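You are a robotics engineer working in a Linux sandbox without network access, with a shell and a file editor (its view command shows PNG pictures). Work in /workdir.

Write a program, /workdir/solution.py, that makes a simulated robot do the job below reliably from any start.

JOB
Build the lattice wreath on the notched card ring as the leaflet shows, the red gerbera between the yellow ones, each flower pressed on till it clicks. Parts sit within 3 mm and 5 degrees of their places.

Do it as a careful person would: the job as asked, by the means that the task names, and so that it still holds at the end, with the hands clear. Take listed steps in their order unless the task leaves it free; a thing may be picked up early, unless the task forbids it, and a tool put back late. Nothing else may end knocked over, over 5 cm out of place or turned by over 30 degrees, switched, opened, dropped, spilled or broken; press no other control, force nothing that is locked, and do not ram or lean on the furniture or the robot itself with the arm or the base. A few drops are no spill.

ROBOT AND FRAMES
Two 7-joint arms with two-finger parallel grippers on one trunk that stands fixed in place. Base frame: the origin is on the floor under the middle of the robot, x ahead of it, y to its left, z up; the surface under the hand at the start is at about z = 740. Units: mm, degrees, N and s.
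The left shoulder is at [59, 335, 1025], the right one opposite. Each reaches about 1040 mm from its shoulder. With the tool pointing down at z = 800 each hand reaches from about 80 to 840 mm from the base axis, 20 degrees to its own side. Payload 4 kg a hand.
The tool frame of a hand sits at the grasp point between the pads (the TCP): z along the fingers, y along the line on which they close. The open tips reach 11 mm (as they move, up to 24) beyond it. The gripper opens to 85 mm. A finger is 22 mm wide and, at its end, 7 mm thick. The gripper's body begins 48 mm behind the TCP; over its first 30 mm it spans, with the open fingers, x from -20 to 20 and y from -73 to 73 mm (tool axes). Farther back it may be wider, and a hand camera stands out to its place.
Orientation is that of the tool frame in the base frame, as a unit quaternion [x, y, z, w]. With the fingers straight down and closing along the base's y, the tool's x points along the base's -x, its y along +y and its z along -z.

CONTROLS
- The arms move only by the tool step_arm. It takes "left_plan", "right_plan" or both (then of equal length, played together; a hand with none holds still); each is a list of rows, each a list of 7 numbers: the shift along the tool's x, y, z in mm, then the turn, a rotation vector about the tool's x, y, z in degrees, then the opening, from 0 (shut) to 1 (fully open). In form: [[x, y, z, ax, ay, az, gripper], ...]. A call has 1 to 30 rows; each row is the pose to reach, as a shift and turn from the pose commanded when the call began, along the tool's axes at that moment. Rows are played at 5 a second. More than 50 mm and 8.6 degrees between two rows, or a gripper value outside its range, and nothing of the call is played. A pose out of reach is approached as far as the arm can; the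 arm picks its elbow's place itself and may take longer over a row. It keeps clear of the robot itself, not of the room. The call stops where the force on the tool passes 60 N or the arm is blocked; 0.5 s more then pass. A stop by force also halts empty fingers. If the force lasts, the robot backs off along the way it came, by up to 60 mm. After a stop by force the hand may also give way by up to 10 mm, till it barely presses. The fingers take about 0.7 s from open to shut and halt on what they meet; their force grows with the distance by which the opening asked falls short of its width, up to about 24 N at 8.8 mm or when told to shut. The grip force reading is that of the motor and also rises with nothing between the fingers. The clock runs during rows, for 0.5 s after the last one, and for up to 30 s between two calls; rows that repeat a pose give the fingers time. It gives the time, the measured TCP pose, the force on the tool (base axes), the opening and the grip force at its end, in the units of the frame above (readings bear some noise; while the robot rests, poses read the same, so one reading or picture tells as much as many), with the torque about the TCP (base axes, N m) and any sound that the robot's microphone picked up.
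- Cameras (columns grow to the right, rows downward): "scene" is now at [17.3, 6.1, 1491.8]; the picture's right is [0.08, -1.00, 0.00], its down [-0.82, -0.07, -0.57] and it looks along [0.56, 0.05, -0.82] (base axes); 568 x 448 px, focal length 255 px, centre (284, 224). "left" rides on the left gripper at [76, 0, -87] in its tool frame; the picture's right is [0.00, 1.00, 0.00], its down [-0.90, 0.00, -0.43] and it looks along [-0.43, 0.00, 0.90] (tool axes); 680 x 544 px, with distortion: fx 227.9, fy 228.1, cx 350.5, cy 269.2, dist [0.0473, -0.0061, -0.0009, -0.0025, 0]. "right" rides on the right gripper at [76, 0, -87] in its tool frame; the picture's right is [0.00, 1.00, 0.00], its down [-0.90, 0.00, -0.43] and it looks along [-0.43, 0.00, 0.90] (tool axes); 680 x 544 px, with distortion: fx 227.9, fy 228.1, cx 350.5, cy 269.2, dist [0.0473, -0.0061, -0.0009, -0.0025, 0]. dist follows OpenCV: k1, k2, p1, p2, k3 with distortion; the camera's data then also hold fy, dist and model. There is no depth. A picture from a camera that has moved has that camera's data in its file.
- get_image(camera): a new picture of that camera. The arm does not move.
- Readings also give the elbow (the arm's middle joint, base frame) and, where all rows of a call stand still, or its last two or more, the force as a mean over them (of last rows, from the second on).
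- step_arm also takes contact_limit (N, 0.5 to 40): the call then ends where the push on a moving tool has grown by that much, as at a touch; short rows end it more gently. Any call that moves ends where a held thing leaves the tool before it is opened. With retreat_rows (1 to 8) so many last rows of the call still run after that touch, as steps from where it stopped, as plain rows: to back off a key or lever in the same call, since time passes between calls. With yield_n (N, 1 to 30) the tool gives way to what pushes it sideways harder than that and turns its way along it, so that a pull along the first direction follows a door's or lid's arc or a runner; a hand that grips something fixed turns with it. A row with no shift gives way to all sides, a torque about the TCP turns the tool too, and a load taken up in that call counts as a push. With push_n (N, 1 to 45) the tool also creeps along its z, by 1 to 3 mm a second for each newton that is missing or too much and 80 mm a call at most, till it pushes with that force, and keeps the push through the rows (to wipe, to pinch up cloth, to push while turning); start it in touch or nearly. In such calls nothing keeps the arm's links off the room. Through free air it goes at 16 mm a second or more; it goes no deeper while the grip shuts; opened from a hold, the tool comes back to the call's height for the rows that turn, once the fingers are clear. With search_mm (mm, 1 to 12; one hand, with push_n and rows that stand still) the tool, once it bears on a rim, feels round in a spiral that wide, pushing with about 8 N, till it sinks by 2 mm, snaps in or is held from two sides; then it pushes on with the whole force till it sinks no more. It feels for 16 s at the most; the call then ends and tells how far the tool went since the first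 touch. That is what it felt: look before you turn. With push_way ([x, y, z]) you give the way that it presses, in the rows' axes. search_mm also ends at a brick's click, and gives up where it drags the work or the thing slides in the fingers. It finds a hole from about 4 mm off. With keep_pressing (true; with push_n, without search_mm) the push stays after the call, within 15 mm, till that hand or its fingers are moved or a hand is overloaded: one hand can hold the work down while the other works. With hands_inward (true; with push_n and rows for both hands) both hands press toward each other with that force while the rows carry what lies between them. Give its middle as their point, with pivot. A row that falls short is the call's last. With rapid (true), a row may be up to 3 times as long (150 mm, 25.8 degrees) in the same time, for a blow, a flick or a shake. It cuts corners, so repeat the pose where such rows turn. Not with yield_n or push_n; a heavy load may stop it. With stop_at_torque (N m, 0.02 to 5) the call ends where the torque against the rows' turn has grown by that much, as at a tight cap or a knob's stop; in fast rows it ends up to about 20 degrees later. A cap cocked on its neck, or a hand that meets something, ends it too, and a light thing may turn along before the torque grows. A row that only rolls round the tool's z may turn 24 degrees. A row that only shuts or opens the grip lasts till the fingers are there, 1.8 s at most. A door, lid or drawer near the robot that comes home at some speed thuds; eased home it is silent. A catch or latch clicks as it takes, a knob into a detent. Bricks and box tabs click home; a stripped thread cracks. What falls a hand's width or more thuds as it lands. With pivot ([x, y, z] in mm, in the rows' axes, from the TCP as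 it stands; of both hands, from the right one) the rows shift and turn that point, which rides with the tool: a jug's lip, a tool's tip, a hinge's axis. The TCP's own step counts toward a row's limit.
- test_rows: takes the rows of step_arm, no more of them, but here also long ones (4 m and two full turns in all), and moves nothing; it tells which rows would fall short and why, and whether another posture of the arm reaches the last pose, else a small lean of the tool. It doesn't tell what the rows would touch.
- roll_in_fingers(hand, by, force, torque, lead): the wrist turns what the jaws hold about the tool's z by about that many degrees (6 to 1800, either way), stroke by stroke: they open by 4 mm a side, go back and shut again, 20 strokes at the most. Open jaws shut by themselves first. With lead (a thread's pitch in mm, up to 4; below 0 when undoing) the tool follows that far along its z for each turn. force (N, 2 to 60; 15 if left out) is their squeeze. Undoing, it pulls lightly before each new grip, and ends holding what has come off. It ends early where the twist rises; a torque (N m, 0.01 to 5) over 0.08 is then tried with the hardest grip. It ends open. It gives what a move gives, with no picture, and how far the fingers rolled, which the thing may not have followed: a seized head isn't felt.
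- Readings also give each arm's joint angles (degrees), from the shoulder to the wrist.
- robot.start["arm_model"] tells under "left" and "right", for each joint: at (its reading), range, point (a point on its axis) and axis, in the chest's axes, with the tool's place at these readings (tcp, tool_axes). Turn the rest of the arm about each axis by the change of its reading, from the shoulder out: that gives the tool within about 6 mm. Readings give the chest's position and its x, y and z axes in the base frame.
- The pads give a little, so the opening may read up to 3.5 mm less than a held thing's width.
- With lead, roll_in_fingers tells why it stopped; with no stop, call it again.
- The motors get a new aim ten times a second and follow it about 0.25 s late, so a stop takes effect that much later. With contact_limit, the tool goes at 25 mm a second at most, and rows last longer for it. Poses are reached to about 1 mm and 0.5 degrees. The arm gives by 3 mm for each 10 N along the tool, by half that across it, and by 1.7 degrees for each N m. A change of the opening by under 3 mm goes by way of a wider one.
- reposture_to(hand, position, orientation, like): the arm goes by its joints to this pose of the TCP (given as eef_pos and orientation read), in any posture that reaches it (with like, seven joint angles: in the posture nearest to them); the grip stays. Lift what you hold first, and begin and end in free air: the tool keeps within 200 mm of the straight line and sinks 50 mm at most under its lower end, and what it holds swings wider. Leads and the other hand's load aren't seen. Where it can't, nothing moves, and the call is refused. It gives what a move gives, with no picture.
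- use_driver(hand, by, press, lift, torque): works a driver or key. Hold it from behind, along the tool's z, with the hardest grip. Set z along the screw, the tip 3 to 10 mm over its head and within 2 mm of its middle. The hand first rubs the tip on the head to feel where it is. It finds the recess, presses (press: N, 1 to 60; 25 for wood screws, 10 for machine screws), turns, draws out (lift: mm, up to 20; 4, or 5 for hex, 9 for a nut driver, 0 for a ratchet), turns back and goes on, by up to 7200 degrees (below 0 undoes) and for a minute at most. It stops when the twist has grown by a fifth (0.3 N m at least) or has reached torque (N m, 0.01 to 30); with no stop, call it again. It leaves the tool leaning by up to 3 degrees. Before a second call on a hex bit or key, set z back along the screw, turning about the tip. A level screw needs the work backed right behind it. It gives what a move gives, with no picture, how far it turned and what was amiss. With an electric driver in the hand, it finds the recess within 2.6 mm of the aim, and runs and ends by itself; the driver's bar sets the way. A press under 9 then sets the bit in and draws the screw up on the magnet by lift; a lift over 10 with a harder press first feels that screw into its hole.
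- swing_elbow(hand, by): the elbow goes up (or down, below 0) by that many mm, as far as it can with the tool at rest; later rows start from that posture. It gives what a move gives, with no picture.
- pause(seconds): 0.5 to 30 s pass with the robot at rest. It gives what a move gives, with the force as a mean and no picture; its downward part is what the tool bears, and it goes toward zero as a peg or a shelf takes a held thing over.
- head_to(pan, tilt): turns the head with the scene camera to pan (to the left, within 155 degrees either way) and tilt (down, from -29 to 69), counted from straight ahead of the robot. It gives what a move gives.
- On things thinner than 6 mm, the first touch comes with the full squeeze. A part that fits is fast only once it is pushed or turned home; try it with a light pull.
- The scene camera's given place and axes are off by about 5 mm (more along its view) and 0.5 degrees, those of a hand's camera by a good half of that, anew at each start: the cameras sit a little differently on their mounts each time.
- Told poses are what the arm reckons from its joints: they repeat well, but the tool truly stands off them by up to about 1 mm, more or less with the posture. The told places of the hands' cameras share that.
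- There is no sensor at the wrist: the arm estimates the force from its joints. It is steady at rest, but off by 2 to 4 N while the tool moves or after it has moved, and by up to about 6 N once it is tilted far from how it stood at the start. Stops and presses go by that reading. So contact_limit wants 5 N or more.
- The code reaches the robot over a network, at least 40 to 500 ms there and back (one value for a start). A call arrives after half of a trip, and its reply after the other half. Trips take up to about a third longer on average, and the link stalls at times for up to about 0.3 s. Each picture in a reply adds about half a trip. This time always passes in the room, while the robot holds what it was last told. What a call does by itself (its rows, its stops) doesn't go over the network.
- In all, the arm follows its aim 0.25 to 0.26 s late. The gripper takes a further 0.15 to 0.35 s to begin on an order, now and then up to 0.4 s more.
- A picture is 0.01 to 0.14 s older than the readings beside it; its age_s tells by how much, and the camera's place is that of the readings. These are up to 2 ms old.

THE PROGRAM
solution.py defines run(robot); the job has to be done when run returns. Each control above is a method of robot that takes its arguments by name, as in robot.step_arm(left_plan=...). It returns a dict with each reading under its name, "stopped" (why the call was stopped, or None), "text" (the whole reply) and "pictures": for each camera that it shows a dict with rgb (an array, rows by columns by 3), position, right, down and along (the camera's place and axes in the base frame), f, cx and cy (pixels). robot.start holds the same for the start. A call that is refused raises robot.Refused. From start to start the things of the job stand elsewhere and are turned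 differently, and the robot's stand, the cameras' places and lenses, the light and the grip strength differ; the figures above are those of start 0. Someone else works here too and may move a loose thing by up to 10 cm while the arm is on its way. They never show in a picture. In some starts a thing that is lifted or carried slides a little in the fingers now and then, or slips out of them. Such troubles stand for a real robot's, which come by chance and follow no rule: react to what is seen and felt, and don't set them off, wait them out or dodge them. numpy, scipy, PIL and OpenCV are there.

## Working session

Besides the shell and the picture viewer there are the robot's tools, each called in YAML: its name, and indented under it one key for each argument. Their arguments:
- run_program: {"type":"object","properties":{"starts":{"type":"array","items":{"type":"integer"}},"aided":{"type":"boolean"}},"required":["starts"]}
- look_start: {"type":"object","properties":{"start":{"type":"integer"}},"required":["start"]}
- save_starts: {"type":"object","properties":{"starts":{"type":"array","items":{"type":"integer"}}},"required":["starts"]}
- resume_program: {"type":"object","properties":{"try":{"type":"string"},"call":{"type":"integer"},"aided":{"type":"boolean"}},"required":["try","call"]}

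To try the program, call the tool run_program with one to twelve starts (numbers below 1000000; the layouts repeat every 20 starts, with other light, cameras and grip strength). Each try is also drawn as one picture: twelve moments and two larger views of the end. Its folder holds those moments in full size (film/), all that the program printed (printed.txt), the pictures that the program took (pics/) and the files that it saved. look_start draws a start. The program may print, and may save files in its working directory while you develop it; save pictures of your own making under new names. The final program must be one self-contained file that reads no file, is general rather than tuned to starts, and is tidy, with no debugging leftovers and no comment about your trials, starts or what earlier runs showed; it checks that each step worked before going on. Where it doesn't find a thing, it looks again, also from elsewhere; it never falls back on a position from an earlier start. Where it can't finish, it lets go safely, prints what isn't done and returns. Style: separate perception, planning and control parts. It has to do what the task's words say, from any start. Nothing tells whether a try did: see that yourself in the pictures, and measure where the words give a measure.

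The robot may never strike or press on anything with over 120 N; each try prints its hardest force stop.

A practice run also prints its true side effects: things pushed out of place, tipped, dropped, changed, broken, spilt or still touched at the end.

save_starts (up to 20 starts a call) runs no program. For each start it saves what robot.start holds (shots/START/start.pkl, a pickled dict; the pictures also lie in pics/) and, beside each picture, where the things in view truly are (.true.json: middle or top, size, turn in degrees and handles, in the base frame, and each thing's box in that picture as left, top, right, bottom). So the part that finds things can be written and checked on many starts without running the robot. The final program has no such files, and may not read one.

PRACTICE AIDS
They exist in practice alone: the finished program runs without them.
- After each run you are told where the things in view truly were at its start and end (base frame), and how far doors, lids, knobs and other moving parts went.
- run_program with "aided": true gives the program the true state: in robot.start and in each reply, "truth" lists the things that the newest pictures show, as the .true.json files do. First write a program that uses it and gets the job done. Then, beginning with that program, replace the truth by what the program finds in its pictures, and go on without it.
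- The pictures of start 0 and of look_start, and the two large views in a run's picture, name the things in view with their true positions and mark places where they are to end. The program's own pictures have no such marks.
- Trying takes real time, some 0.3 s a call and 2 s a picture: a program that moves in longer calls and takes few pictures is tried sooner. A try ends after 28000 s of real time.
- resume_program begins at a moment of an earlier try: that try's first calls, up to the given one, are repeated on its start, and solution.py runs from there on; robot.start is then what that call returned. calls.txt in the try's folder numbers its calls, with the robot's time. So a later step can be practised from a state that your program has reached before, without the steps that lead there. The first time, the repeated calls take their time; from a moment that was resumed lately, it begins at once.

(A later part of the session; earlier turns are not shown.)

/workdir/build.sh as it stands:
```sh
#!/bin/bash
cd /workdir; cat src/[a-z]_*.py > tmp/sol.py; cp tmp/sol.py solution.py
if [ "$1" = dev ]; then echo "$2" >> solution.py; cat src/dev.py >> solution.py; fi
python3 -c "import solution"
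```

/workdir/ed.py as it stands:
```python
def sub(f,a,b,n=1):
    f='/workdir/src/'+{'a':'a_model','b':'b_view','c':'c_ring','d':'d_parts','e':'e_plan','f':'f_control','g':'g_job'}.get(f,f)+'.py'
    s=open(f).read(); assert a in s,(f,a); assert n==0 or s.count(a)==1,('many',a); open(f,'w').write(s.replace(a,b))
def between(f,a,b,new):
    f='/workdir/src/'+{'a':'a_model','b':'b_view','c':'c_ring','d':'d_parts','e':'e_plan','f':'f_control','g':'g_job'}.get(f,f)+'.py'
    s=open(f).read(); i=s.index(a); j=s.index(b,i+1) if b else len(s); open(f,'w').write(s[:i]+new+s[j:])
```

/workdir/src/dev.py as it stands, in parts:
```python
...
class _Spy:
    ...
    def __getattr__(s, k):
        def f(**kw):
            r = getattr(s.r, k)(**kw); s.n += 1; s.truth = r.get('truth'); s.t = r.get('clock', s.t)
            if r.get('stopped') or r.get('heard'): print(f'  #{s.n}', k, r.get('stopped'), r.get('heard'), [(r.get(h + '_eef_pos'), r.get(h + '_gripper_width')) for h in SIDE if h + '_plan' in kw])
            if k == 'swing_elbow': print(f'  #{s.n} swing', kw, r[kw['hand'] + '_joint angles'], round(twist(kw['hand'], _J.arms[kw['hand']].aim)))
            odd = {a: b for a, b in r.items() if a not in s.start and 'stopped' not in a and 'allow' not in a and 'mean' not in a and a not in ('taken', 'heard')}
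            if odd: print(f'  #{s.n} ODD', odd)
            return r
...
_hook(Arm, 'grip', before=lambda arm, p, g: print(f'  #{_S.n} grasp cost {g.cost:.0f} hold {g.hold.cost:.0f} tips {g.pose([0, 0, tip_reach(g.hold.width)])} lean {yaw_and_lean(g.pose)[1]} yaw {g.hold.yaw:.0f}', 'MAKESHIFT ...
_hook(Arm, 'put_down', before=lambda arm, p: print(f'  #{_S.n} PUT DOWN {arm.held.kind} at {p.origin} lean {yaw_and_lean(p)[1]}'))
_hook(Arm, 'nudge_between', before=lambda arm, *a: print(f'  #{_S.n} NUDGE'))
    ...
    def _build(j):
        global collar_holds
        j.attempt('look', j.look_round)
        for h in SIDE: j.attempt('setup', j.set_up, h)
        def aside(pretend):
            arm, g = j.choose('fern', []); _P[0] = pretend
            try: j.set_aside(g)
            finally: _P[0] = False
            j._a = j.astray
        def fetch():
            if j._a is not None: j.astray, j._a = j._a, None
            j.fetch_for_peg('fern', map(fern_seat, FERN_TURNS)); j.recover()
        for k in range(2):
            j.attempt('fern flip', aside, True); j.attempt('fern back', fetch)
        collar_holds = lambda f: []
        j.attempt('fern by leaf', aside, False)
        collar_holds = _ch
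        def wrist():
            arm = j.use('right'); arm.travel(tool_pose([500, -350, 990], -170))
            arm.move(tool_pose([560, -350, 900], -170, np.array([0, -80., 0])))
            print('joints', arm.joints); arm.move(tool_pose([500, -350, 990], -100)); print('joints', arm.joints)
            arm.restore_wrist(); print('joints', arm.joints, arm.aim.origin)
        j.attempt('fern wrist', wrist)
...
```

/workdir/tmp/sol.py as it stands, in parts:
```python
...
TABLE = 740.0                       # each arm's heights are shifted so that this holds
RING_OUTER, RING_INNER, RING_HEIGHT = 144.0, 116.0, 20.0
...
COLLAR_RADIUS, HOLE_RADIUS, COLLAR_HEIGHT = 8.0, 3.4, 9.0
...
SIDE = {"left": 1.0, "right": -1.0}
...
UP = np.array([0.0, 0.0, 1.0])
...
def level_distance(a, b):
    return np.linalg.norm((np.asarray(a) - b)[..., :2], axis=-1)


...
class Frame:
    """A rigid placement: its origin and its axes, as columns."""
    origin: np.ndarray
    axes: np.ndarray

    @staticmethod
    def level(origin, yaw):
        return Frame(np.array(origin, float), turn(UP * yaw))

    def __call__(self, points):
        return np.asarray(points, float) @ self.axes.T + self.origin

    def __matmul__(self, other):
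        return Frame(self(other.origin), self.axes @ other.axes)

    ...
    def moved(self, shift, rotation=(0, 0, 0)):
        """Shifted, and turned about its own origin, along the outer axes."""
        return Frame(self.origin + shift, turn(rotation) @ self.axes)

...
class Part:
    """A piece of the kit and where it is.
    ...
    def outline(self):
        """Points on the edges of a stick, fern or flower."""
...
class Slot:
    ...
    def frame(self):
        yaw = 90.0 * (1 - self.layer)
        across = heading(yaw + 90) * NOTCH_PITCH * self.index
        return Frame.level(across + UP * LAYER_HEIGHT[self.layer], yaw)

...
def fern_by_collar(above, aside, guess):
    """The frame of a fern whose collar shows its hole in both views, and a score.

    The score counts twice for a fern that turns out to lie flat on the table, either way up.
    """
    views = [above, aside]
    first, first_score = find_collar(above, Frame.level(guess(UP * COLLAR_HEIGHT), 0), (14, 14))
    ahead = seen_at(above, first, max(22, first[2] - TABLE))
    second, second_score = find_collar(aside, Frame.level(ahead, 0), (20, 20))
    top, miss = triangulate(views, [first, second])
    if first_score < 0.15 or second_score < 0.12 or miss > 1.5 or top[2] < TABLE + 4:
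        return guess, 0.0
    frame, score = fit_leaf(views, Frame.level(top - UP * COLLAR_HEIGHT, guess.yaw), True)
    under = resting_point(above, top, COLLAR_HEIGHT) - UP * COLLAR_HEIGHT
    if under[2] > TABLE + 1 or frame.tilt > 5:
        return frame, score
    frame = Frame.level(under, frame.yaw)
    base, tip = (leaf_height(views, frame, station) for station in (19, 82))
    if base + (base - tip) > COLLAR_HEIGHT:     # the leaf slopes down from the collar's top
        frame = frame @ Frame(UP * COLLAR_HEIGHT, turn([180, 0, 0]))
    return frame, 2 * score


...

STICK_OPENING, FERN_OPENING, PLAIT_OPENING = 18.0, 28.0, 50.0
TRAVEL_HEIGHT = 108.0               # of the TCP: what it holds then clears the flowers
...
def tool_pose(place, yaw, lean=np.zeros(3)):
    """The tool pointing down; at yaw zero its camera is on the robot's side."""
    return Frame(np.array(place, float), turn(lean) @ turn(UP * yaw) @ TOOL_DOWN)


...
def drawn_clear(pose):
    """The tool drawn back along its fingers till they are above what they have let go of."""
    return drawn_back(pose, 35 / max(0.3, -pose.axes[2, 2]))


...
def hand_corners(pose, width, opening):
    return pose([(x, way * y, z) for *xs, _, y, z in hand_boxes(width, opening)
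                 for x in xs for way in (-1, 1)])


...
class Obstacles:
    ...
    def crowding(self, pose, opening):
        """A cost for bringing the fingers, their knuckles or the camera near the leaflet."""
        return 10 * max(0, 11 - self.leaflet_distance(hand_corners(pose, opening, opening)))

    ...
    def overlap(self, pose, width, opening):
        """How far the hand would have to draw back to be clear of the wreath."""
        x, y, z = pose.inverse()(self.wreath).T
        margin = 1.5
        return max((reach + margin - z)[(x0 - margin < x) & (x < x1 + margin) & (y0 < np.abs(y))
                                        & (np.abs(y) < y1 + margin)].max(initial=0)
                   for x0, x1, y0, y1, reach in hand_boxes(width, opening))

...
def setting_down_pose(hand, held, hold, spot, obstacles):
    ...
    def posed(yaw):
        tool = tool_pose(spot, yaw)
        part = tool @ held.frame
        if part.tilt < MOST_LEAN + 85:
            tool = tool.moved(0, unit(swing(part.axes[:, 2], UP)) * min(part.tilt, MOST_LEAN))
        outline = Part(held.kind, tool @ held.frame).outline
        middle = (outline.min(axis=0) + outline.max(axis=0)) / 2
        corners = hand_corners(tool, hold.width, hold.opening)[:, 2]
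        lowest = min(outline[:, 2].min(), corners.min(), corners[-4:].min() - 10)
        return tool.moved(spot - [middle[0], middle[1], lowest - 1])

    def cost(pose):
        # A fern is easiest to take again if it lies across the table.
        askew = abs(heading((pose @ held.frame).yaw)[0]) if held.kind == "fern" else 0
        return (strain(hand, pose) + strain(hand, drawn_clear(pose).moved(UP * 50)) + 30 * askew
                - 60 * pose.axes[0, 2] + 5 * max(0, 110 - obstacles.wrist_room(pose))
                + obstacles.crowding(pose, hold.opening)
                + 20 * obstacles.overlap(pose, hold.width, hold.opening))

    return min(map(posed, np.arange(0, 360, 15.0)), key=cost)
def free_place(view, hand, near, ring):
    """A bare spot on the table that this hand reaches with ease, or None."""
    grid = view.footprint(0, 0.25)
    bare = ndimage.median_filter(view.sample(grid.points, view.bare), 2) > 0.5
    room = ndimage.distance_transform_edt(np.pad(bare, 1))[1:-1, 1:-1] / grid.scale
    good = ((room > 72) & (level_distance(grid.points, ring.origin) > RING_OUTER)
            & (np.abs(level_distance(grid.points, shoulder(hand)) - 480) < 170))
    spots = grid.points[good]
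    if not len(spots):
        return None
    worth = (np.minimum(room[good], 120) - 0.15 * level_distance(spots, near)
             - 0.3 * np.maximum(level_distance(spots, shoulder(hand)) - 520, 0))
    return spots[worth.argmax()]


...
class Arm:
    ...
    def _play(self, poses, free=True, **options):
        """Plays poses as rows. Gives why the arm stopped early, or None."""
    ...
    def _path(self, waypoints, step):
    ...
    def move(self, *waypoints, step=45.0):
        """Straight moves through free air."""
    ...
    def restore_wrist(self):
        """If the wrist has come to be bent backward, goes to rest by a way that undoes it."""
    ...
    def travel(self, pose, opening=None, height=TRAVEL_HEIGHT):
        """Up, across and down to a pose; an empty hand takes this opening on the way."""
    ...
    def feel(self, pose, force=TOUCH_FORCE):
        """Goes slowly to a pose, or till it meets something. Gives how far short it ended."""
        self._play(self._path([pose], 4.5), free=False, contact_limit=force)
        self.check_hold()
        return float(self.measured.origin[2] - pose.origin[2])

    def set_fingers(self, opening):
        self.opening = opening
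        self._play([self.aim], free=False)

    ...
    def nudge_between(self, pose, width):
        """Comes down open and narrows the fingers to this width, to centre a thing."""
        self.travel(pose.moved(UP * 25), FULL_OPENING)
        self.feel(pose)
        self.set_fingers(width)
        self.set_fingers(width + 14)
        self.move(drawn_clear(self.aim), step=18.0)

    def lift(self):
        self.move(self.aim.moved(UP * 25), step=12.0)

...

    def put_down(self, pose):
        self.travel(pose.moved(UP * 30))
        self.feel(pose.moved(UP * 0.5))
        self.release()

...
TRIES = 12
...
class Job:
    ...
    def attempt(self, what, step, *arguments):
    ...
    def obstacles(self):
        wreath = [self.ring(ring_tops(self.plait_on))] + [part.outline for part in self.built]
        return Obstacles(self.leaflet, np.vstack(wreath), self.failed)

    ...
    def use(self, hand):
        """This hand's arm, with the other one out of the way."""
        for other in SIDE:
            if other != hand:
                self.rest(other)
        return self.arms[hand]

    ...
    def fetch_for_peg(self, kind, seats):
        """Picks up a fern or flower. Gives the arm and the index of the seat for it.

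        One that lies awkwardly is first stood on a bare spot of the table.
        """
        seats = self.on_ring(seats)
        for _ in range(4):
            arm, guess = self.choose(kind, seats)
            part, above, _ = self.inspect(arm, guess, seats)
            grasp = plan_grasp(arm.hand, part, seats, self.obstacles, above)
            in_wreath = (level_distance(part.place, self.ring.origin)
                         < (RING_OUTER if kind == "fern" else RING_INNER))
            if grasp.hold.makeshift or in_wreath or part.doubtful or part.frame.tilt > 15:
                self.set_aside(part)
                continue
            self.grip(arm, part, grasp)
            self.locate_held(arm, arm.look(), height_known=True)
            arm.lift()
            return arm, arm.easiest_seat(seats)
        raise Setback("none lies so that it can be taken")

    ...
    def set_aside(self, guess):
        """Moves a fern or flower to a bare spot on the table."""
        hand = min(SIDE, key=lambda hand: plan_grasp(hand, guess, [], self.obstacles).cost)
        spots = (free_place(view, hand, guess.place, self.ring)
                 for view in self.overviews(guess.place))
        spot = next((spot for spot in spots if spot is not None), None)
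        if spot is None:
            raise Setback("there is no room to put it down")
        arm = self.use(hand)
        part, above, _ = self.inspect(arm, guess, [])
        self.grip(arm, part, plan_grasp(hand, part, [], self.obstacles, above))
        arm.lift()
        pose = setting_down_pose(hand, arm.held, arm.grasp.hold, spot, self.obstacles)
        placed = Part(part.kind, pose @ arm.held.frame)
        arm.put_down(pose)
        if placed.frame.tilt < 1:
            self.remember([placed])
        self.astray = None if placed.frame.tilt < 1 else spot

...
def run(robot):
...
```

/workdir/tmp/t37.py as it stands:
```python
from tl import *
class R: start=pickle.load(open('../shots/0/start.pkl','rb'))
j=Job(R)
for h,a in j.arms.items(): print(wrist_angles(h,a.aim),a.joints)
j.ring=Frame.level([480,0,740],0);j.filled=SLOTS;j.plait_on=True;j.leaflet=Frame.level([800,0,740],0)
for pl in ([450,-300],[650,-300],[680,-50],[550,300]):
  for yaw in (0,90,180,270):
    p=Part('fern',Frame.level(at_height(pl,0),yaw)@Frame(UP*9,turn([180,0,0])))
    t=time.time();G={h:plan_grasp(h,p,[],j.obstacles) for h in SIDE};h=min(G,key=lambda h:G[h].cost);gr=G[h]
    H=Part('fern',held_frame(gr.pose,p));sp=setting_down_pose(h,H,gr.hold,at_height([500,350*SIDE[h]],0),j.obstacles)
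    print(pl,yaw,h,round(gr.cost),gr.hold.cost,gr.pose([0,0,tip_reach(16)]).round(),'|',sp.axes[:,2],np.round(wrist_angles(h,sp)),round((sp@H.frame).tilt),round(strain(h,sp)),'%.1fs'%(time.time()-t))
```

View /workdir/tmp/o.png

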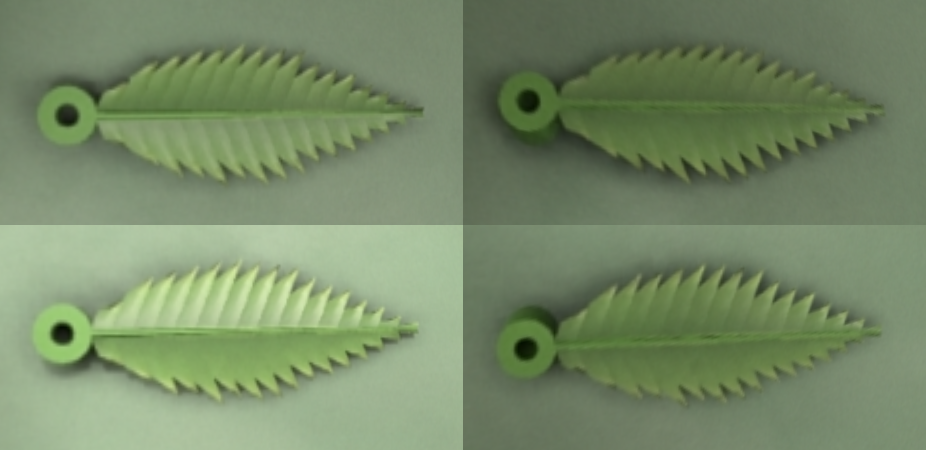

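```bash
cd /workdir; cat > /tmp/e3.py <<'E'
import sys; sys.path.insert(0,'/workdir')
from ed import *
sub('d','''    if base + (base - tip) > COLLAR_HEIGHT:     # the leaf slopes down from the collar's top
''','''    if base + 2 * (base - tip) > 9.5:       # the leaf slopes down from the top of the collar
''')
sub('e','''        outline = Part(held.kind, tool @ held.frame).outline
        middle = (outline.min(axis=0) + outline.max(axis=0)) / 2
        corners = hand_corners(tool, hold.width, hold.opening)[:, 2]
        lowest = min(outline[:, 2].min(), corners.min(), corners[-4:].min() - 10)
''','''            part = tool @ held.frame
        middle = Part(held.kind, Frame.level(part.origin, part.yaw)).middle
        corners = hand_corners(tool, hold.width, SPARE_OPENING)[:, 2]
        lowest = min(*Part(held.kind, part).outline[:, 2], *corners, *(corners[-4:] - 10))
''')
sub('e','''                + obstacles.crowding(pose, hold.opening)
                + 20 * obstacles.overlap(pose, hold.width, hold.opening))
''','''                + obstacles.crowding(pose, SPARE_OPENING)
                + 20 * obstacles.overlap(pose, hold.width, SPARE_OPENING))
''')
sub('e','SPARE_OPENING','WIDE_OPENING',0)
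sub('e','STICK_OPENING, FERN_OPENING, PLAIT_OPENING = 18.0, 28.0, 50.0','STICK_OPENING, FERN_OPENING, PLAIT_OPENING, WIDE_OPENING = 18.0, 28.0, 50.0, 71.0')
sub('e','''    good = ((room > 72) & (level_distance(grid.points, ring.origin) > RING_OUTER)
''','''    good = ((room > 72) & (level_distance(grid.points, ring.origin) > RING_OUTER)
            & (np.abs(grid.points[..., 1]) < 580)
''')
sub('e','np.minimum(room[good], 120) - 0.15 *','np.minimum(room[good], 105) - 0.15 *')
between('f','    def put_down(self, pose):','        self.move(drawn_clear(self.aim), step=18.0)\n\n\n','''    def put_down(self, pose, opening=None):
        self.travel(pose.moved(UP * 30))
        self.feel(pose.moved(UP * 0.5))
        self.release(opening)

    def release(self, opening=None):
        self.held = None
        self.set_fingers(opening or self.grasp.hold.opening)
''')
sub('g','        arm.put_down(pose)\n','        arm.put_down(pose, WIDE_OPENING)\n')
sub('g','''            in_wreath = (level_distance(part.place, self.ring.origin)
                         < (RING_OUTER if kind == "fern" else RING_INNER))
            if grasp.hold.makeshift or in_wreath or part.doubtful or part.frame.tilt > 15:
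''','''            if grasp.hold.makeshift or self.lies_awkwardly(part):
''')
sub('g','''    @staticmethod
    def locate_held(''','''    def lies_awkwardly(self, part):
        """Only on the table does a fern show which way up it is."""
        off_table = part.kind == "fern" and part.middle[2] > TABLE + 1
        on_lattice = level_distance(part.place, self.ring.origin) < RING_INNER
        return (part.doubtful or on_lattice or part.frame.tilt > 15
                or (off_table and len(self.tried) < TRIES))

    @staticmethod
    def locate_held(''')
sub('dev','''arm.travel(tool_pose([500, -350, 990], -170))
            arm.move(tool_pose([560, -350, 900], -170, np.array([0, -80., 0])))''','''arm.travel(tool_pose([600, -520, 990], -170))
            arm._play(arm._path([tool_pose([760, -520, 900], -170, np.array([0, -80., 0]))], 45))''')
sub('dev',"arm.move(tool_pose([500, -350, 990], -100)); print","arm._play(arm._path([tool_pose([500, -350, 990], -100)], 45)); print")
sub('dev',"if odd: print","if odd and k != 'swing_elbow': print")
sub('dev',"j.attempt('fern by leaf', aside, False)","pass")
E
python3 /tmp/e3.py; ./build.sh dev "_EXP=1"; python3 tmp/undefined.py tmp/sol.py; tail -12 src/f_control.py; cd tmp; OMP_NUM_THREADS=1 python3 t37.py | sed -n '3p;15p'; cat > /workdir/x.sh <<'E'
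#!/bin/bash
# very compact log of chosen kinds of lines: x.sh RUNFOLDER 'regex' [max lines]
grep -E "$2" /workdir/runs/$1/printed.txt | sed -E 's/true-est \[[^]]*\]/T/; s/ L 0.0//; s/\.[0-9]*//g; s/ +/ /g; s/ fern//; s/yaw [-0-9]+ tilt ([0-9]+)$/\1/; s/\[ /[/g; s/ \]/]/g' | cut -c1-110 | awk '{if ($2=="seen" && last=="seen") next; last=$2; print}' | uniq | head -${3:-30}
E
chmod +x /workdir/x.sh
```

```text
unused globals ['Slot', 'run']
unused methods []
long lines []

    def put_down(self, pose, opening=None):
        self.travel(pose.moved(UP * 30))
        self.feel(pose.moved(UP * 0.5))
        self.release(opening)

    def release(self, opening=None):
        self.held = None
        self.set_fingers(opening or self.grasp.hold.opening)
        self.move(drawn_clear(self.aim), step=18.0)


[450, -300] 0 right 107 0.0 [ 444. -300.  745.] | [ 0.48  0.82 -0.31] [72. 82.] 73 216 0.0s
[550, 300] 0 left 117 0.0 [544. 300. 745.] | [ 0.48 -0.82 -0.31] [72. 82.] 73 216 0.0s
```

run_program:
  starts: [2,4,5,6]
  aided: true

```text
start 2: the program ran to its end; ended at 115 s after 59 calls; force stops 0; side effects: none; picture: runs/017_start2/film.png
truly, at the start (base frame, mm): notched card ring middle [497.0, 100.0, 766.0], turned -90.0 degrees; long lattice stick middle [479.0, -86.0, 757.0], turned 0.0 degrees; long lattice stick middle [479.0, -113.0, 757.0], turned 0.0 degrees; long lattice stick middle [478.0, -140.0, 757.0], turned 0.0 degrees; short lattice stick middle [478.0, -248.0, 757.0], turned 0.0 degrees; short lattice stick middle [478.0, -275.0, 757.0], turned 0.0 degrees; long lattice stick middle [478.0, -167.0, 757.0], turned 0.0 degrees; long lattice stick middle [478.0, -194.0, 757.0], turned 0.0 degrees; long lattice stick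 middle [478.0, -221.0, 757.0], turned 0.0 degrees; short lattice stick middle [442.0, -412.0, 743.0], turned -7.0 degrees; short lattice stick middle [815.0, -236.0, 747.0], turned -163.0 degrees; bronze plait middle [484.0, 438.0, 747.0], turned -89.0 degrees; fern sprig middle [689.0, 219.0, 744.0], turned 100.0 degrees; fern sprig middle [718.0, 26.0, 744.0], turned 110.0 degrees; fern sprig middle [701.0, -113.0, 744.0], turned -160.0 degrees; fern sprig middle [753.0, -256.0, 744.0], turned 175.0 degrees
truly, at the end (base frame, mm): notched card ring middle [497.0, 100.0, 766.0], turned -90.0 degrees; long lattice stick middle [479.0, -86.0, 757.0], turned 0.0 degrees; long lattice stick middle [479.0, -113.0, 757.0], turned 0.0 degrees; long lattice stick middle [478.0, -140.0, 757.0], turned 0.0 degrees; short lattice stick middle [478.0, -248.0, 757.0], turned 0.0 degrees; short lattice stick middle [478.0, -275.0, 757.0], turned 0.0 degrees; long lattice stick middle [478.0, -167.0, 757.0], turned 0.0 degrees; long lattice stick middle [478.0, -194.0, 757.0], turned 0.0 degrees; long lattice stick middle [478.0, -221.0, 757.0], turned 0.0 degrees; short lattice stick middle [442.0, -412.0, 743.0], turned -7.0 degrees; short lattice stick middle [815.0, -236.0, 747.0], turned -163.0 degrees; bronze plait middle [484.0, 438.0, 747.0], turned -89.0 degrees; fern sprig middle [688.0, 219.0, 744.0], turned 99.0 degrees; fern sprig middle [718.0, 26.0, 744.0], turned 110.0 degrees; fern sprig middle [701.0, -113.0, 744.0], turned -160.0 degrees; fern sprig middle [753.0, -256.0, 744.0], turned 175.0 degrees

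start 4: the program ran to its end; ended at 108 s after 57 calls; force stops 0; side effects: none; picture: runs/017_start4/film.png
truly, at the start (base frame, mm): notched card ring middle [379.0, -57.0, 766.0], turned -88.0 degrees; long lattice stick middle [379.0, -241.0, 757.0], turned 1.0 degrees; long lattice stick middle [380.0, -268.0, 757.0], turned 1.0 degrees; long lattice stick middle [380.0, -295.0, 757.0], turned 1.0 degrees; short lattice stick middle [381.0, -403.0, 757.0], turned 1.0 degrees; short lattice stick middle [385.0, -580.0, 743.0], turned -19.0 degrees; long lattice stick middle [380.0, -322.0, 757.0], turned 1.0 degrees; long lattice stick middle [380.0, -349.0, 757.0], turned 1.0 degrees; long lattice stick middle [381.0, -376.0, 757.0], turned 1.0 degrees; short lattice stick middle [381.0, -457.0, 757.0], turned 1.0 degrees; short lattice stick middle [602.0, -401.0, 746.0], turned 82.0 degrees; bronze plait middle [395.0, 298.0, 747.0], turned -89.0 degrees; fern sprig middle [579.0, -11.0, 744.0], turned -99.0 degrees; fern sprig middle [649.0, -21.0, 744.0], turned 85.0 degrees; fern sprig middle [601.0, -174.0, 744.0], turned 40.0 degrees; fern sprig middle [577.0, -495.0, 744.0], turned 102.0 degrees
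truly, at the end (base frame, mm): notched card ring middle [379.0, -57.0, 766.0], turned -88.0 degrees; long lattice stick middle [379.0, -241.0, 757.0], turned 1.0 degrees; long lattice stick middle [380.0, -268.0, 757.0], turned 1.0 degrees; long lattice stick middle [380.0, -295.0, 757.0], turned 1.0 degrees; short lattice stick middle [381.0, -403.0, 757.0], turned 1.0 degrees; short lattice stick middle [385.0, -580.0, 743.0], turned -19.0 degrees; long lattice stick middle [380.0, -322.0, 757.0], turned 1.0 degrees; long lattice stick middle [380.0, -349.0, 757.0], turned 1.0 degrees; long lattice stick middle [381.0, -376.0, 757.0], turned 1.0 degrees; short lattice stick middle [381.0, -457.0, 757.0], turned 1.0 degrees; short lattice stick middle [602.0, -401.0, 746.0], turned 82.0 degrees; bronze plait middle [395.0, 298.0, 747.0], turned -89.0 degrees; fern sprig middle [579.0, -11.0, 744.0], turned -99.0 degrees; fern sprig middle [649.0, -21.0, 744.0], turned 85.0 degrees; fern sprig middle [601.0, -174.0, 744.0], turned 40.0 degrees; fern sprig middle [577.0, -495.0, 744.0], turned 102.0 degrees

start 5: the program ran to its end; ended at 113 s after 63 calls; force stops 0; side effects: none; picture: runs/017_start5/film.png
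truly, at the start (base frame, mm): notched card ring middle [434.0, 18.0, 766.0], turned -92.0 degrees; long lattice stick middle [441.0, -176.0, 757.0], turned -8.0 degrees; long lattice stick middle [437.0, -203.0, 757.0], turned -8.0 degrees; long lattice stick middle [433.0, -229.0, 757.0], turned -8.0 degrees; short lattice stick middle [419.0, -336.0, 757.0], turned -8.0 degrees; short lattice stick middle [415.0, -363.0, 757.0], turned -8.0 degrees; long lattice stick middle [430.0, -256.0, 757.0], turned -8.0 degrees; long lattice stick middle [426.0, -283.0, 757.0], turned -8.0 degrees; long lattice stick middle [423.0, -310.0, 757.0], turned -8.0 degrees; short lattice stick middle [649.0, -356.0, 747.0], turned 99.0 degrees; short lattice stick middle [383.0, -486.0, 746.0], turned 38.0 degrees; bronze plait middle [460.0, 378.0, 747.0], turned -91.0 degrees; fern sprig middle [653.0, 189.0, 744.0], turned -95.0 degrees; fern sprig middle [630.0, 8.0, 744.0], turned -84.0 degrees; fern sprig middle [735.0, -264.0, 744.0], turned -77.0 degrees; fern sprig middle [636.0, -343.0, 744.0], turned 177.0 degrees
truly, at the end (base frame, mm): notched card ring middle [434.0, 18.0, 766.0], turned -92.0 degrees; long lattice stick middle [441.0, -176.0, 757.0], turned -8.0 degrees; long lattice stick middle [437.0, -203.0, 757.0], turned -8.0 degrees; long lattice stick middle [433.0, -229.0, 757.0], turned -8.0 degrees; short lattice stick middle [419.0, -336.0, 757.0], turned -8.0 degrees; short lattice stick middle [415.0, -363.0, 757.0], turned -8.0 degrees; long lattice stick middle [430.0, -256.0, 757.0], turned -8.0 degrees; long lattice stick middle [426.0, -283.0, 757.0], turned -8.0 degrees; long lattice stick middle [423.0, -310.0, 757.0], turned -8.0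 degrees; short lattice stick middle [649.0, -356.0, 747.0], turned 99.0 degrees; short lattice stick middle [383.0, -486.0, 746.0], turned 38.0 degrees; bronze plait middle [460.0, 378.0, 747.0], turned -91.0 degrees; fern sprig middle [653.0, 189.0, 744.0], turned -95.0 degrees; fern sprig middle [629.0, 8.0, 744.0], turned -83.0 degrees; fern sprig middle [735.0, -264.0, 744.0], turned -77.0 degrees; fern sprig middle [636.0, -343.0, 744.0], turned 177.0 degrees

start 6: the program ran to its end; ended at 112 s after 59 calls; force stops 0; side effects: none; picture: runs/017_start6/film.png
truly, at the start (base frame, mm): notched card ring middle [397.0, 0.0, 766.0], turned -90.0 degrees; long lattice stick middle [388.0, -193.0, 757.0], turned 0.0 degrees; long lattice stick middle [388.0, -220.0, 757.0], turned 0.0 degrees; long lattice stick middle [388.0, -247.0, 757.0], turned 0.0 degrees; short lattice stick middle [405.0, -538.0, 743.0], turned 11.0 degrees; short lattice stick middle [388.0, -382.0, 757.0], turned 0.0 degrees; long lattice stick middle [388.0, -274.0, 757.0], turned 0.0 degrees; long lattice stick middle [388.0, -301.0, 757.0], turned 0.0 degrees; long lattice stick middle [388.0, -328.0, 757.0], turned 0.0 degrees; short lattice stick middle [388.0, -409.0, 757.0], turned 0.0 degrees; short lattice stick middle [619.0, -387.0, 743.0], turned 83.0 degrees; bronze plait middle [401.0, 337.0, 747.0], turned -90.0 degrees; fern sprig middle [611.0, 197.0, 744.0], turned 98.0 degrees; fern sprig middle [697.0, -319.0, 744.0], turned 45.0 degrees; fern sprig middle [572.0, -209.0, 744.0], turned -40.0 degrees; fern sprig middle [599.0, -338.0, 744.0], turned -101.0 degrees
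truly, at the end (base frame, mm): notched card ring middle [397.0, 0.0, 766.0], turned -90.0 degrees; long lattice stick middle [388.0, -193.0, 757.0], turned 0.0 degrees; long lattice stick middle [388.0, -220.0, 757.0], turned 0.0 degrees; long lattice stick middle [388.0, -247.0, 757.0], turned 0.0 degrees; short lattice stick middle [405.0, -538.0, 743.0], turned 11.0 degrees; short lattice stick middle [388.0, -382.0, 757.0], turned 0.0 degrees; long lattice stick middle [388.0, -274.0, 757.0], turned 0.0 degrees; long lattice stick middle [388.0, -301.0, 757.0], turned 0.0 degrees; long lattice stick middle [388.0, -328.0, 757.0], turned 0.0 degrees; short lattice stick middle [388.0, -409.0, 757.0], turned 0.0 degrees; short lattice stick middle [619.0, -387.0, 743.0], turned 83.0 degrees; bronze plait middle [401.0, 337.0, 747.0], turned -90.0 degrees; fern sprig middle [611.0, 197.0, 744.0], turned 98.0 degrees; fern sprig middle [697.0, -319.0, 744.0], turned 45.0 degrees; fern sprig middle [572.0, -209.0, 744.0], turned -40.0 degrees; fern sprig middle [599.0, -338.0, 744.0], turned -101.0 degrees
```

```bash
cd /workdir; for s in 2 4 5 6; do echo "== $s"; ./x.sh 017_start$s "seen|PUT|Trouble|joints|Error" 24; done
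```

```text
== 2
 #49 seen left [695 172 749] yaw 100 tilt 180 T 0
 #53 PUT DOWN at [693 180 765] lean [-34 -6 0]
== 4
 #48 seen left [585 34 749] yaw -100 tilt 180 T 0
 #52 PUT DOWN at [584 26 765] lean [34 -6 0]
== 5
 #54 seen left [623 54 749] yaw -84 tilt 180 T 0
 #58 PUT DOWN at [623 50 765] lean [25 2 -0]
== 6
 #49 seen left [618 151 749] yaw 98 tilt 180 T 0
 #53 PUT DOWN at [616 159 765] lean [-34 -5 0]
```

```bash
cd /workdir; grep Stopped runs/017_start2/printed.txt
```

```text
Stopped: <lambda>() takes 2 positional arguments but 3 were given. Not done: sticks (10), plait (1), ferns (4), flowers (5).
```

```bash
cd /workdir; sed -i "s/before=lambda arm, p: print(f'  #{_S.n} PUT/before=lambda arm, p, *a: print(f'  #{_S.n} PUT/" src/dev.py; ./build.sh dev "_EXP=1"
```

```text
(no output)
```

run_program:
  starts: [2,4,5,6]
  aided: true

```text
start 2: the program ran to its end; ended at 379 s after 191 calls; force stops 0; side effects: none; picture: runs/018_start2/film.png
truly, at the start (base frame, mm): notched card ring middle [497.0, 100.0, 766.0], turned -90.0 degrees; long lattice stick middle [479.0, -86.0, 757.0], turned 0.0 degrees; long lattice stick middle [479.0, -113.0, 757.0], turned 0.0 degrees; long lattice stick middle [478.0, -140.0, 757.0], turned 0.0 degrees; short lattice stick middle [478.0, -248.0, 757.0], turned 0.0 degrees; short lattice stick middle [478.0, -275.0, 757.0], turned 0.0 degrees; long lattice stick middle [478.0, -167.0, 757.0], turned 0.0 degrees; long lattice stick middle [478.0, -194.0, 757.0], turned 0.0 degrees; long lattice stick middle [478.0, -221.0, 757.0], turned 0.0 degrees; short lattice stick middle [442.0, -412.0, 743.0], turned -7.0 degrees; short lattice stick middle [815.0, -236.0, 747.0],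 turned -163.0 degrees; bronze plait middle [484.0, 438.0, 747.0], turned -89.0 degrees; fern sprig middle [689.0, 219.0, 744.0], turned 100.0 degrees; fern sprig middle [718.0, 26.0, 744.0], turned 110.0 degrees; fern sprig middle [701.0, -113.0, 744.0], turned -160.0 degrees; fern sprig middle [753.0, -256.0, 744.0], turned 175.0 degrees
truly, at the end (base frame, mm): notched card ring middle [497.0, 100.0, 766.0], turned -90.0 degrees; long lattice stick middle [479.0, -86.0, 757.0], turned 0.0 degrees; long lattice stick middle [479.0, -113.0, 757.0], turned 0.0 degrees; long lattice stick middle [478.0, -140.0, 757.0], turned 0.0 degrees; short lattice stick middle [478.0, -248.0, 757.0], turned 0.0 degrees; short lattice stick middle [478.0, -275.0, 757.0], turned 0.0 degrees; long lattice stick middle [478.0, -167.0, 757.0], turned 0.0 degrees; long lattice stick middle [478.0, -194.0, 757.0], turned 0.0 degrees; long lattice stick middle [478.0, -221.0, 757.0], turned 0.0 degrees; short lattice stick middle [442.0, -412.0, 743.0], turned -7.0 degrees; short lattice stick middle [815.0, -236.0, 747.0], turned -163.0 degrees; bronze plait middle [484.0, 438.0, 747.0], turned -89.0 degrees; fern sprig middle [700.0, 192.0, 744.0], turned 101.0 degrees; fern sprig middle [645.0, -345.0, 744.0], turned -125.0 degrees; fern sprig middle [701.0, -113.0, 744.0], turned -160.0 degrees; fern sprig middle [753.0, -256.0, 744.0], turned 175.0 degrees

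start 4: the program ran to its end; ended at 383 s after 187 calls; force stops 0; side effects: none; picture: runs/018_start4/film.png
truly, at the start (base frame, mm): notched card ring middle [379.0, -57.0, 766.0], turned -88.0 degrees; long lattice stick middle [379.0, -241.0, 757.0], turned 1.0 degrees; long lattice stick middle [380.0, -268.0, 757.0], turned 1.0 degrees; long lattice stick middle [380.0, -295.0, 757.0], turned 1.0 degrees; short lattice stick middle [381.0, -403.0, 757.0], turned 1.0 degrees; short lattice stick middle [385.0, -580.0, 743.0], turned -19.0 degrees; long lattice stick middle [380.0, -322.0, 757.0], turned 1.0 degrees; long lattice stick middle [380.0, -349.0, 757.0], turned 1.0 degrees; long lattice stick middle [381.0, -376.0, 757.0], turned 1.0 degrees; short lattice stick middle [381.0, -457.0, 757.0], turned 1.0 degrees; short lattice stick middle [602.0, -401.0, 746.0], turned 82.0 degrees; bronze plait middle [395.0, 298.0, 747.0], turned -89.0 degrees; fern sprig middle [579.0, -11.0, 744.0], turned -99.0 degrees; fern sprig middle [649.0, -21.0, 744.0], turned 85.0 degrees; fern sprig middle [601.0, -174.0, 744.0], turned 40.0 degrees; fern sprig middle [577.0, -495.0, 744.0], turned 102.0 degrees
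truly, at the end (base frame, mm): notched card ring middle [379.0, -57.0, 766.0], turned -88.0 degrees; long lattice stick middle [379.0, -241.0, 757.0], turned 1.0 degrees; long lattice stick middle [380.0, -268.0, 757.0], turned 1.0 degrees; long lattice stick middle [380.0, -295.0, 757.0], turned 1.0 degrees; short lattice stick middle [381.0, -403.0, 757.0], turned 1.0 degrees; short lattice stick middle [385.0, -580.0, 743.0], turned -19.0 degrees; long lattice stick middle [380.0, -322.0, 757.0], turned 1.0 degrees; long lattice stick middle [380.0, -349.0, 757.0], turned 1.0 degrees; long lattice stick middle [381.0, -376.0, 757.0], turned 1.0 degrees; short lattice stick middle [381.0, -457.0, 757.0], turned 1.0 degrees; short lattice stick middle [602.0, -401.0, 746.0], turned 82.0 degrees; bronze plait middle [395.0, 298.0, 747.0], turned -89.0 degrees; fern sprig middle [708.0, -437.0, 744.0], turned -122.0 degrees; fern sprig middle [649.0, -21.0, 744.0], turned 85.0 degrees; fern sprig middle [593.0, -169.0, 744.0], turned -96.0 degrees; fern sprig middle [577.0, -495.0, 744.0], turned 102.0 degrees

start 5: the program ran to its end; ended at 331 s after 167 calls; force stops 0; side effects: none; picture: runs/018_start5/film.png
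truly, at the start (base frame, mm): notched card ring middle [434.0, 18.0, 766.0], turned -92.0 degrees; long lattice stick middle [441.0, -176.0, 757.0], turned -8.0 degrees; long lattice stick middle [437.0, -203.0, 757.0], turned -8.0 degrees; long lattice stick middle [433.0, -229.0, 757.0], turned -8.0 degrees; short lattice stick middle [419.0, -336.0, 757.0], turned -8.0 degrees; short lattice stick middle [415.0, -363.0, 757.0], turned -8.0 degrees; long lattice stick middle [430.0, -256.0, 757.0], turned -8.0 degrees; long lattice stick middle [426.0, -283.0, 757.0], turned -8.0 degrees; long lattice stick middle [423.0, -310.0, 757.0], turned -8.0 degrees; short lattice stick middle [649.0, -356.0, 747.0], turned 99.0 degrees; short lattice stick middle [383.0, -486.0, 746.0], turned 38.0 degrees; bronze plait middle [460.0, 378.0, 747.0], turned -91.0 degrees; fern sprig middle [653.0, 189.0, 744.0], turned -95.0 degrees; fern sprig middle [630.0, 8.0, 744.0], turned -84.0 degrees; fern sprig middle [735.0, -264.0, 744.0], turned -77.0 degrees; fern sprig middle [636.0, -343.0, 744.0], turned 177.0 degrees
truly, at the end (base frame, mm): notched card ring middle [434.0, 18.0, 766.0], turned -92.0 degrees; long lattice stick middle [441.0, -176.0, 757.0], turned -8.0 degrees; long lattice stick middle [437.0, -203.0, 757.0], turned -8.0 degrees; long lattice stick middle [433.0, -229.0, 757.0], turned -8.0 degrees; short lattice stick middle [419.0, -336.0, 757.0], turned -8.0 degrees; short lattice stick middle [415.0, -363.0, 757.0], turned -8.0 degrees; long lattice stick middle [430.0, -256.0, 757.0], turned -8.0 degrees; long lattice stick middle [426.0, -283.0, 757.0], turned -8.0 degrees; long lattice stick middle [423.0, -310.0, 757.0], turned -8.0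 degrees; short lattice stick middle [649.0, -356.0, 747.0], turned 99.0 degrees; short lattice stick middle [383.0, -486.0, 746.0], turned 38.0 degrees; bronze plait middle [460.0, 378.0, 747.0], turned -91.0 degrees; fern sprig middle [606.0, 554.0, 744.0], turned 128.0 degrees; fern sprig middle [744.0, 379.0, 744.0], turned 110.0 degrees; fern sprig middle [735.0, -264.0, 744.0], turned -77.0 degrees; fern sprig middle [636.0, -343.0, 744.0], turned 177.0 degrees

start 6: the program ran to its end; ended at 338 s after 172 calls; force stops 0; side effects: none; picture: runs/018_start6/film.png
truly, at the start (base frame, mm): notched card ring middle [397.0, 0.0, 766.0], turned -90.0 degrees; long lattice stick middle [388.0, -193.0, 757.0], turned 0.0 degrees; long lattice stick middle [388.0, -220.0, 757.0], turned 0.0 degrees; long lattice stick middle [388.0, -247.0, 757.0], turned 0.0 degrees; short lattice stick middle [405.0, -538.0, 743.0], turned 11.0 degrees; short lattice stick middle [388.0, -382.0, 757.0], turned 0.0 degrees; long lattice stick middle [388.0, -274.0, 757.0], turned 0.0 degrees; long lattice stick middle [388.0, -301.0, 757.0], turned 0.0 degrees; long lattice stick middle [388.0, -328.0, 757.0], turned 0.0 degrees; short lattice stick middle [388.0, -409.0, 757.0], turned 0.0 degrees; short lattice stick middle [619.0, -387.0, 743.0], turned 83.0 degrees; bronze plait middle [401.0, 337.0, 747.0], turned -90.0 degrees; fern sprig middle [611.0, 197.0, 744.0], turned 98.0 degrees; fern sprig middle [697.0, -319.0, 744.0], turned 45.0 degrees; fern sprig middle [572.0, -209.0, 744.0], turned -40.0 degrees; fern sprig middle [599.0, -338.0, 744.0], turned -101.0 degrees
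truly, at the end (base frame, mm): notched card ring middle [397.0, 0.0, 766.0], turned -90.0 degrees; long lattice stick middle [388.0, -193.0, 757.0], turned 0.0 degrees; long lattice stick middle [388.0, -220.0, 757.0], turned 0.0 degrees; long lattice stick middle [388.0, -247.0, 757.0], turned 0.0 degrees; short lattice stick middle [405.0, -538.0, 743.0], turned 11.0 degrees; short lattice stick middle [388.0, -382.0, 757.0], turned 0.0 degrees; long lattice stick middle [388.0, -274.0, 757.0], turned 0.0 degrees; long lattice stick middle [388.0, -301.0, 757.0], turned 0.0 degrees; long lattice stick middle [388.0, -328.0, 757.0], turned 0.0 degrees; short lattice stick middle [388.0, -409.0, 757.0], turned 0.0 degrees; short lattice stick middle [619.0, -387.0, 743.0], turned 83.0 degrees; bronze plait middle [401.0, 337.0, 747.0], turned -90.0 degrees; fern sprig middle [635.0, 267.0, 744.0], turned 101.0 degrees; fern sprig middle [697.0, -319.0, 744.0], turned 45.0 degrees; fern sprig middle [572.0, -209.0, 744.0], turned -40.0 degrees; fern sprig middle [599.0, -338.0, 744.0], turned -101.0 degrees
```

```bash
cd /workdir; for s in 2 4 5 6; do echo "== $s"; ./x.sh 018_start$s "seen|PUT|Trouble|joints|Error|Stopped" 24; done
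```

```text
== 2
 #60 seen left [695 172 749] yaw 100 tilt 180 T 0
 #64 PUT DOWN at [683 552 770] lean [-51 -50 0]
 #75 seen left [698 543 749] yaw 140 tilt 180 T 177
 #91 PUT DOWN at [701 177 770] lean [-69 -18 0]
 #103 seen left [707 146 740] yaw 101 tilt 0 T 0
 #108 PUT DOWN at [707 146 765] lean [0 -0 0]
 #126 seen right [733 -18 749] yaw 110 tilt 180 T 0
Trouble with flip: the fingers closed to 0 mm, not 16
 #144 seen right [739 -22 749] yaw 116 tilt 180 T 0
Trouble with flip: the fingers closed to 0 mm, not 16
 #162 seen right [747 -30 749] yaw 123 tilt 180 T 0
 #166 PUT DOWN at [662 -339 775] lean [59 -40 0]
 #177 seen right [671 -308 740] yaw -125 tilt 0 T 0
 #182 PUT DOWN at [671 -308 765] lean [0 -0 0]
joints [-29, 57, -4, 107, 27, -64, 6]
joints [-42, 36, -67, 90, 34, 76, 51]
joints [-42, 36, -67, 90, 34, 76, 51] [500 -349 990]
== 4
 #47 seen left [585 34 749] yaw -99 tilt 180 T 0
 #51 PUT DOWN at [623 91 770] lean [-72 -0 0]
 #62 seen left [626 63 749] yaw 92 tilt 180 T 177
 #86 PUT DOWN at [691 -281 767] lean [0 -0 0]
 #97 seen right [692 -286 749] yaw -68 tilt 180 T 177
 #107 PUT DOWN at [712 -431 770] lean [62 -36 0]
 #119 seen right [732 -397 740] yaw -122 tilt 0 T 0
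 #124 PUT DOWN at [732 -397 765] lean [0 -0 0]
 #135 seen right [564 -203 749] yaw 40 tilt 180 T 0
 #139 PUT DOWN at [704 -275 770] lean [69 -18 0]
 #150 seen right [711 -258 749] yaw -110 tilt 180 T 177
 #162 PUT DOWN at [595 -152 770] lean [72 -0 0]
 #174 seen right [598 -123 740] yaw -96 tilt 0 T 0
 #179 PUT DOWN at [598 -123 765] lean [0 -0 0]
joints [-60, 76, -57, 106, 18, -43, 60]
joints [-9, 21, -9, 91, 3, 67, 79]
joints [-9, 21, -9, 91, 3, 67, 79] [499 -350 989]
== 5
 #55 seen left [623 54 749] yaw -84 tilt 180 T 0
 #59 PUT DOWN at [663 530 770] lean [-51 -50 0]
 #70 seen left [667 519 749] yaw 132 tilt 180 T 177
 #82 PUT DOWN at [704 401 770] lean [-62 -35 0]
 #94 seen left [707 368 740] yaw 114 tilt 0 T 0
 #99 PUT DOWN at [707 368 765] lean [0 -0 0]
 #111 seen left [655 235 749] yaw -94 tilt 180 T 0
 #115 PUT DOWN at [691 479 770] lean [-50 -50 0]
 #126 seen left [717 460 749] yaw 133 tilt 180 T 177
 #138 PUT DOWN at [606 540 770] lean [-51 -50 0]
 #152 seen left [634 517 740] yaw 129 tilt 0 T 0
 #157 PUT DOWN at [634 517 765] lean [0 -0 0]
joints [-60, 77, -57, 106, 18, -44, 60]
joints [-9, 21, -9, 91, 3, 67, 79]
joints [-9, 21, -9, 91, 3, 67, 79] [500 -349 989]
== 6
 #49 seen left [617 151 749] yaw 98 tilt 180 T 0
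 #53 PUT DOWN at [667 312 770] lean [-62 -36 0]
 #65 seen left [664 286 749] yaw 114 tilt 180 T 177
 #77 PUT DOWN at [601 210 770] lean [50 -50 0]
 #87 seen left [622 235 740] yaw -126 tilt 0 T 0
 #92 PUT DOWN at [622 235 765] lean [0 -0 0]
 #104 seen left [622 235 749] yaw -125 tilt 180 T 0
Trouble with flip: the fingers closed to 0 mm, not 16
 #116 seen left [629 300 749] yaw -133 tilt 180 T 0
 #120 PUT DOWN at [653 391 770] lean [-62 -35 0]
 #131 seen left [676 367 749] yaw 118 tilt 180 T 177
 #143 PUT DOWN at [634 256 770] lean [-69 -18 0]
 #157 seen left [643 222 740] yaw 100 tilt 0 T 0
 #162 PUT DOWN at [643 222 765] lean [0 -0 0]
joints [-58, 73, -52, 106, 21, -45, 52]
joints [-15, 21, -17, 90, 6, 68, 76]
joints [-15, 21, -17, 90, 6, 68, 76] [499 -350 990]
```

```bash
cd /workdir; for s in 2 6; do grep -B3 "closed to" runs/018_start$s/printed.txt | grep -E "grasp|FORCE" | cut -c1-130; done; grep -h "grasp.*MAKE" runs/018_start[45]/printed.txt | cut -c1-110 | head -4
python3 - <<'E'
import sys; sys.path.insert(0,'/workdir')
from ed import *
between('dev',"if globals().get('_EXP'):","def run(robot):",'''if globals().get('_EXP'):
    def _build(j):
        for h in SIDE:
            s = SIDE[h]; arm = j.use(h); arm.travel(tool_pose([600, 420 * s, 1040], 170 * s))
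            arm._play(arm._path([tool_pose([720, 400 * s, 1000], 170 * s, np.array([0, -80., 0]))], 45))
            print('joints', arm.joints); arm.restore_wrist(); print('joints', arm.joints, arm.aim.origin, arm.twist_excess)
    Job.build = _build
''')
E
./build.sh dev "_EXP=1"
```

```text
  #126 grasp cost 195 hold 0 tips [732.53 -22.15 748.96] lean [-27.38 -23.86   0.  ] yaw 290 MAKESHIFT
  #144 grasp cost 232 hold 0 tips [739.46 -26.08 748.25] lean [-27.58 -24.12   0.  ] yaw 296 MAKESHIFT
  #104 grasp cost 115 hold 0 tips [626.1  239.63 745.46] lean [ 28.49 -20.32   0.  ] yaw 54 MAKESHIFT
  #47 grasp cost 130 hold 0 tips [586.41  39.99 745.46] lean [34.54 -5.63  0.  ] yaw 81 MAKESHIFT
  #82 grasp cost 44 hold 0 tips [627.36  56.39 742.  ] lean [-6.99 -0.27  0.  ] yaw 272 MAKESHIFT
  #103 grasp cost 129 hold 0 tips [ 690.46 -281.77  745.46] lean [32.62 12.69 -0.  ] yaw 111 MAKESHIFT
  #135 grasp cost 122 hold 0 tips [ 560.18 -206.95  745.46] lean [-22.5   26.81   0.  ] yaw 220 MAKESHIFT
```

run_program:
  starts: [2]
  aided: true

```text
start 2: the program ran to its end; ended at 38 s after 12 calls; force stops 0; side effects: none; picture: runs/019_start2/film.png
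truly, at the start (base frame, mm): notched card ring middle [497.0, 100.0, 766.0], turned -90.0 degrees; long lattice stick middle [479.0, -86.0, 757.0], turned 0.0 degrees; long lattice stick middle [479.0, -113.0, 757.0], turned 0.0 degrees; long lattice stick middle [478.0, -140.0, 757.0], turned 0.0 degrees; short lattice stick middle [478.0, -248.0, 757.0], turned 0.0 degrees; short lattice stick middle [478.0, -275.0, 757.0], turned 0.0 degrees; long lattice stick middle [478.0, -167.0, 757.0], turned 0.0 degrees; long lattice stick middle [478.0, -194.0, 757.0], turned 0.0 degrees; long lattice stick middle [478.0, -221.0, 757.0], turned 0.0 degrees; short lattice stick middle [442.0, -412.0, 743.0], turned -7.0 degrees; short lattice stick middle [815.0, -236.0, 747.0], turned -163.0 degrees; bronze plait middle [484.0, 438.0, 747.0], turned -89.0 degrees; fern sprig middle [689.0, 219.0, 744.0], turned 100.0 degrees; fern sprig middle [718.0, 26.0, 744.0], turned 110.0 degrees; fern sprig middle [701.0, -113.0, 744.0], turned -160.0 degrees; fern sprig middle [753.0, -256.0, 744.0], turned 175.0 degrees
truly, at the end (base frame, mm): notched card ring middle [497.0, 100.0, 766.0], turned -90.0 degrees; long lattice stick middle [479.0, -86.0, 757.0], turned 0.0 degrees; long lattice stick middle [479.0, -113.0, 757.0], turned 0.0 degrees; long lattice stick middle [478.0, -140.0, 757.0], turned 0.0 degrees; short lattice stick middle [478.0, -248.0, 757.0], turned 0.0 degrees; short lattice stick middle [478.0, -275.0, 757.0], turned 0.0 degrees; long lattice stick middle [478.0, -167.0, 757.0], turned 0.0 degrees; long lattice stick middle [478.0, -194.0, 757.0], turned 0.0 degrees; long lattice stick middle [478.0, -221.0, 757.0], turned 0.0 degrees; short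 lattice stick middle [442.0, -412.0, 743.0], turned -7.0 degrees; short lattice stick middle [815.0, -236.0, 747.0], turned -163.0 degrees; bronze plait middle [484.0, 438.0, 747.0], turned -89.0 degrees; fern sprig middle [689.0, 219.0, 744.0], turned 100.0 degrees; fern sprig middle [718.0, 26.0, 744.0], turned 110.0 degrees; fern sprig middle [701.0, -113.0, 744.0], turned -160.0 degrees; fern sprig middle [753.0, -256.0, 744.0], turned 175.0 degrees
```

```bash
cd /workdir; ./x.sh 019_start2 "Trouble|joints|Error|Stopped" 24
```

```text
joints [-34, 44, -32, 122, 5, -58, 30]
joints [-44, 12, -19, 104, 4, 64, 113] [380 500 990] 3
joints [-41, 48, -43, 121, 2, -58, 40]
joints [-65, 16, -46, 104, 12, 65, 104] [380 -499 990] 12
```

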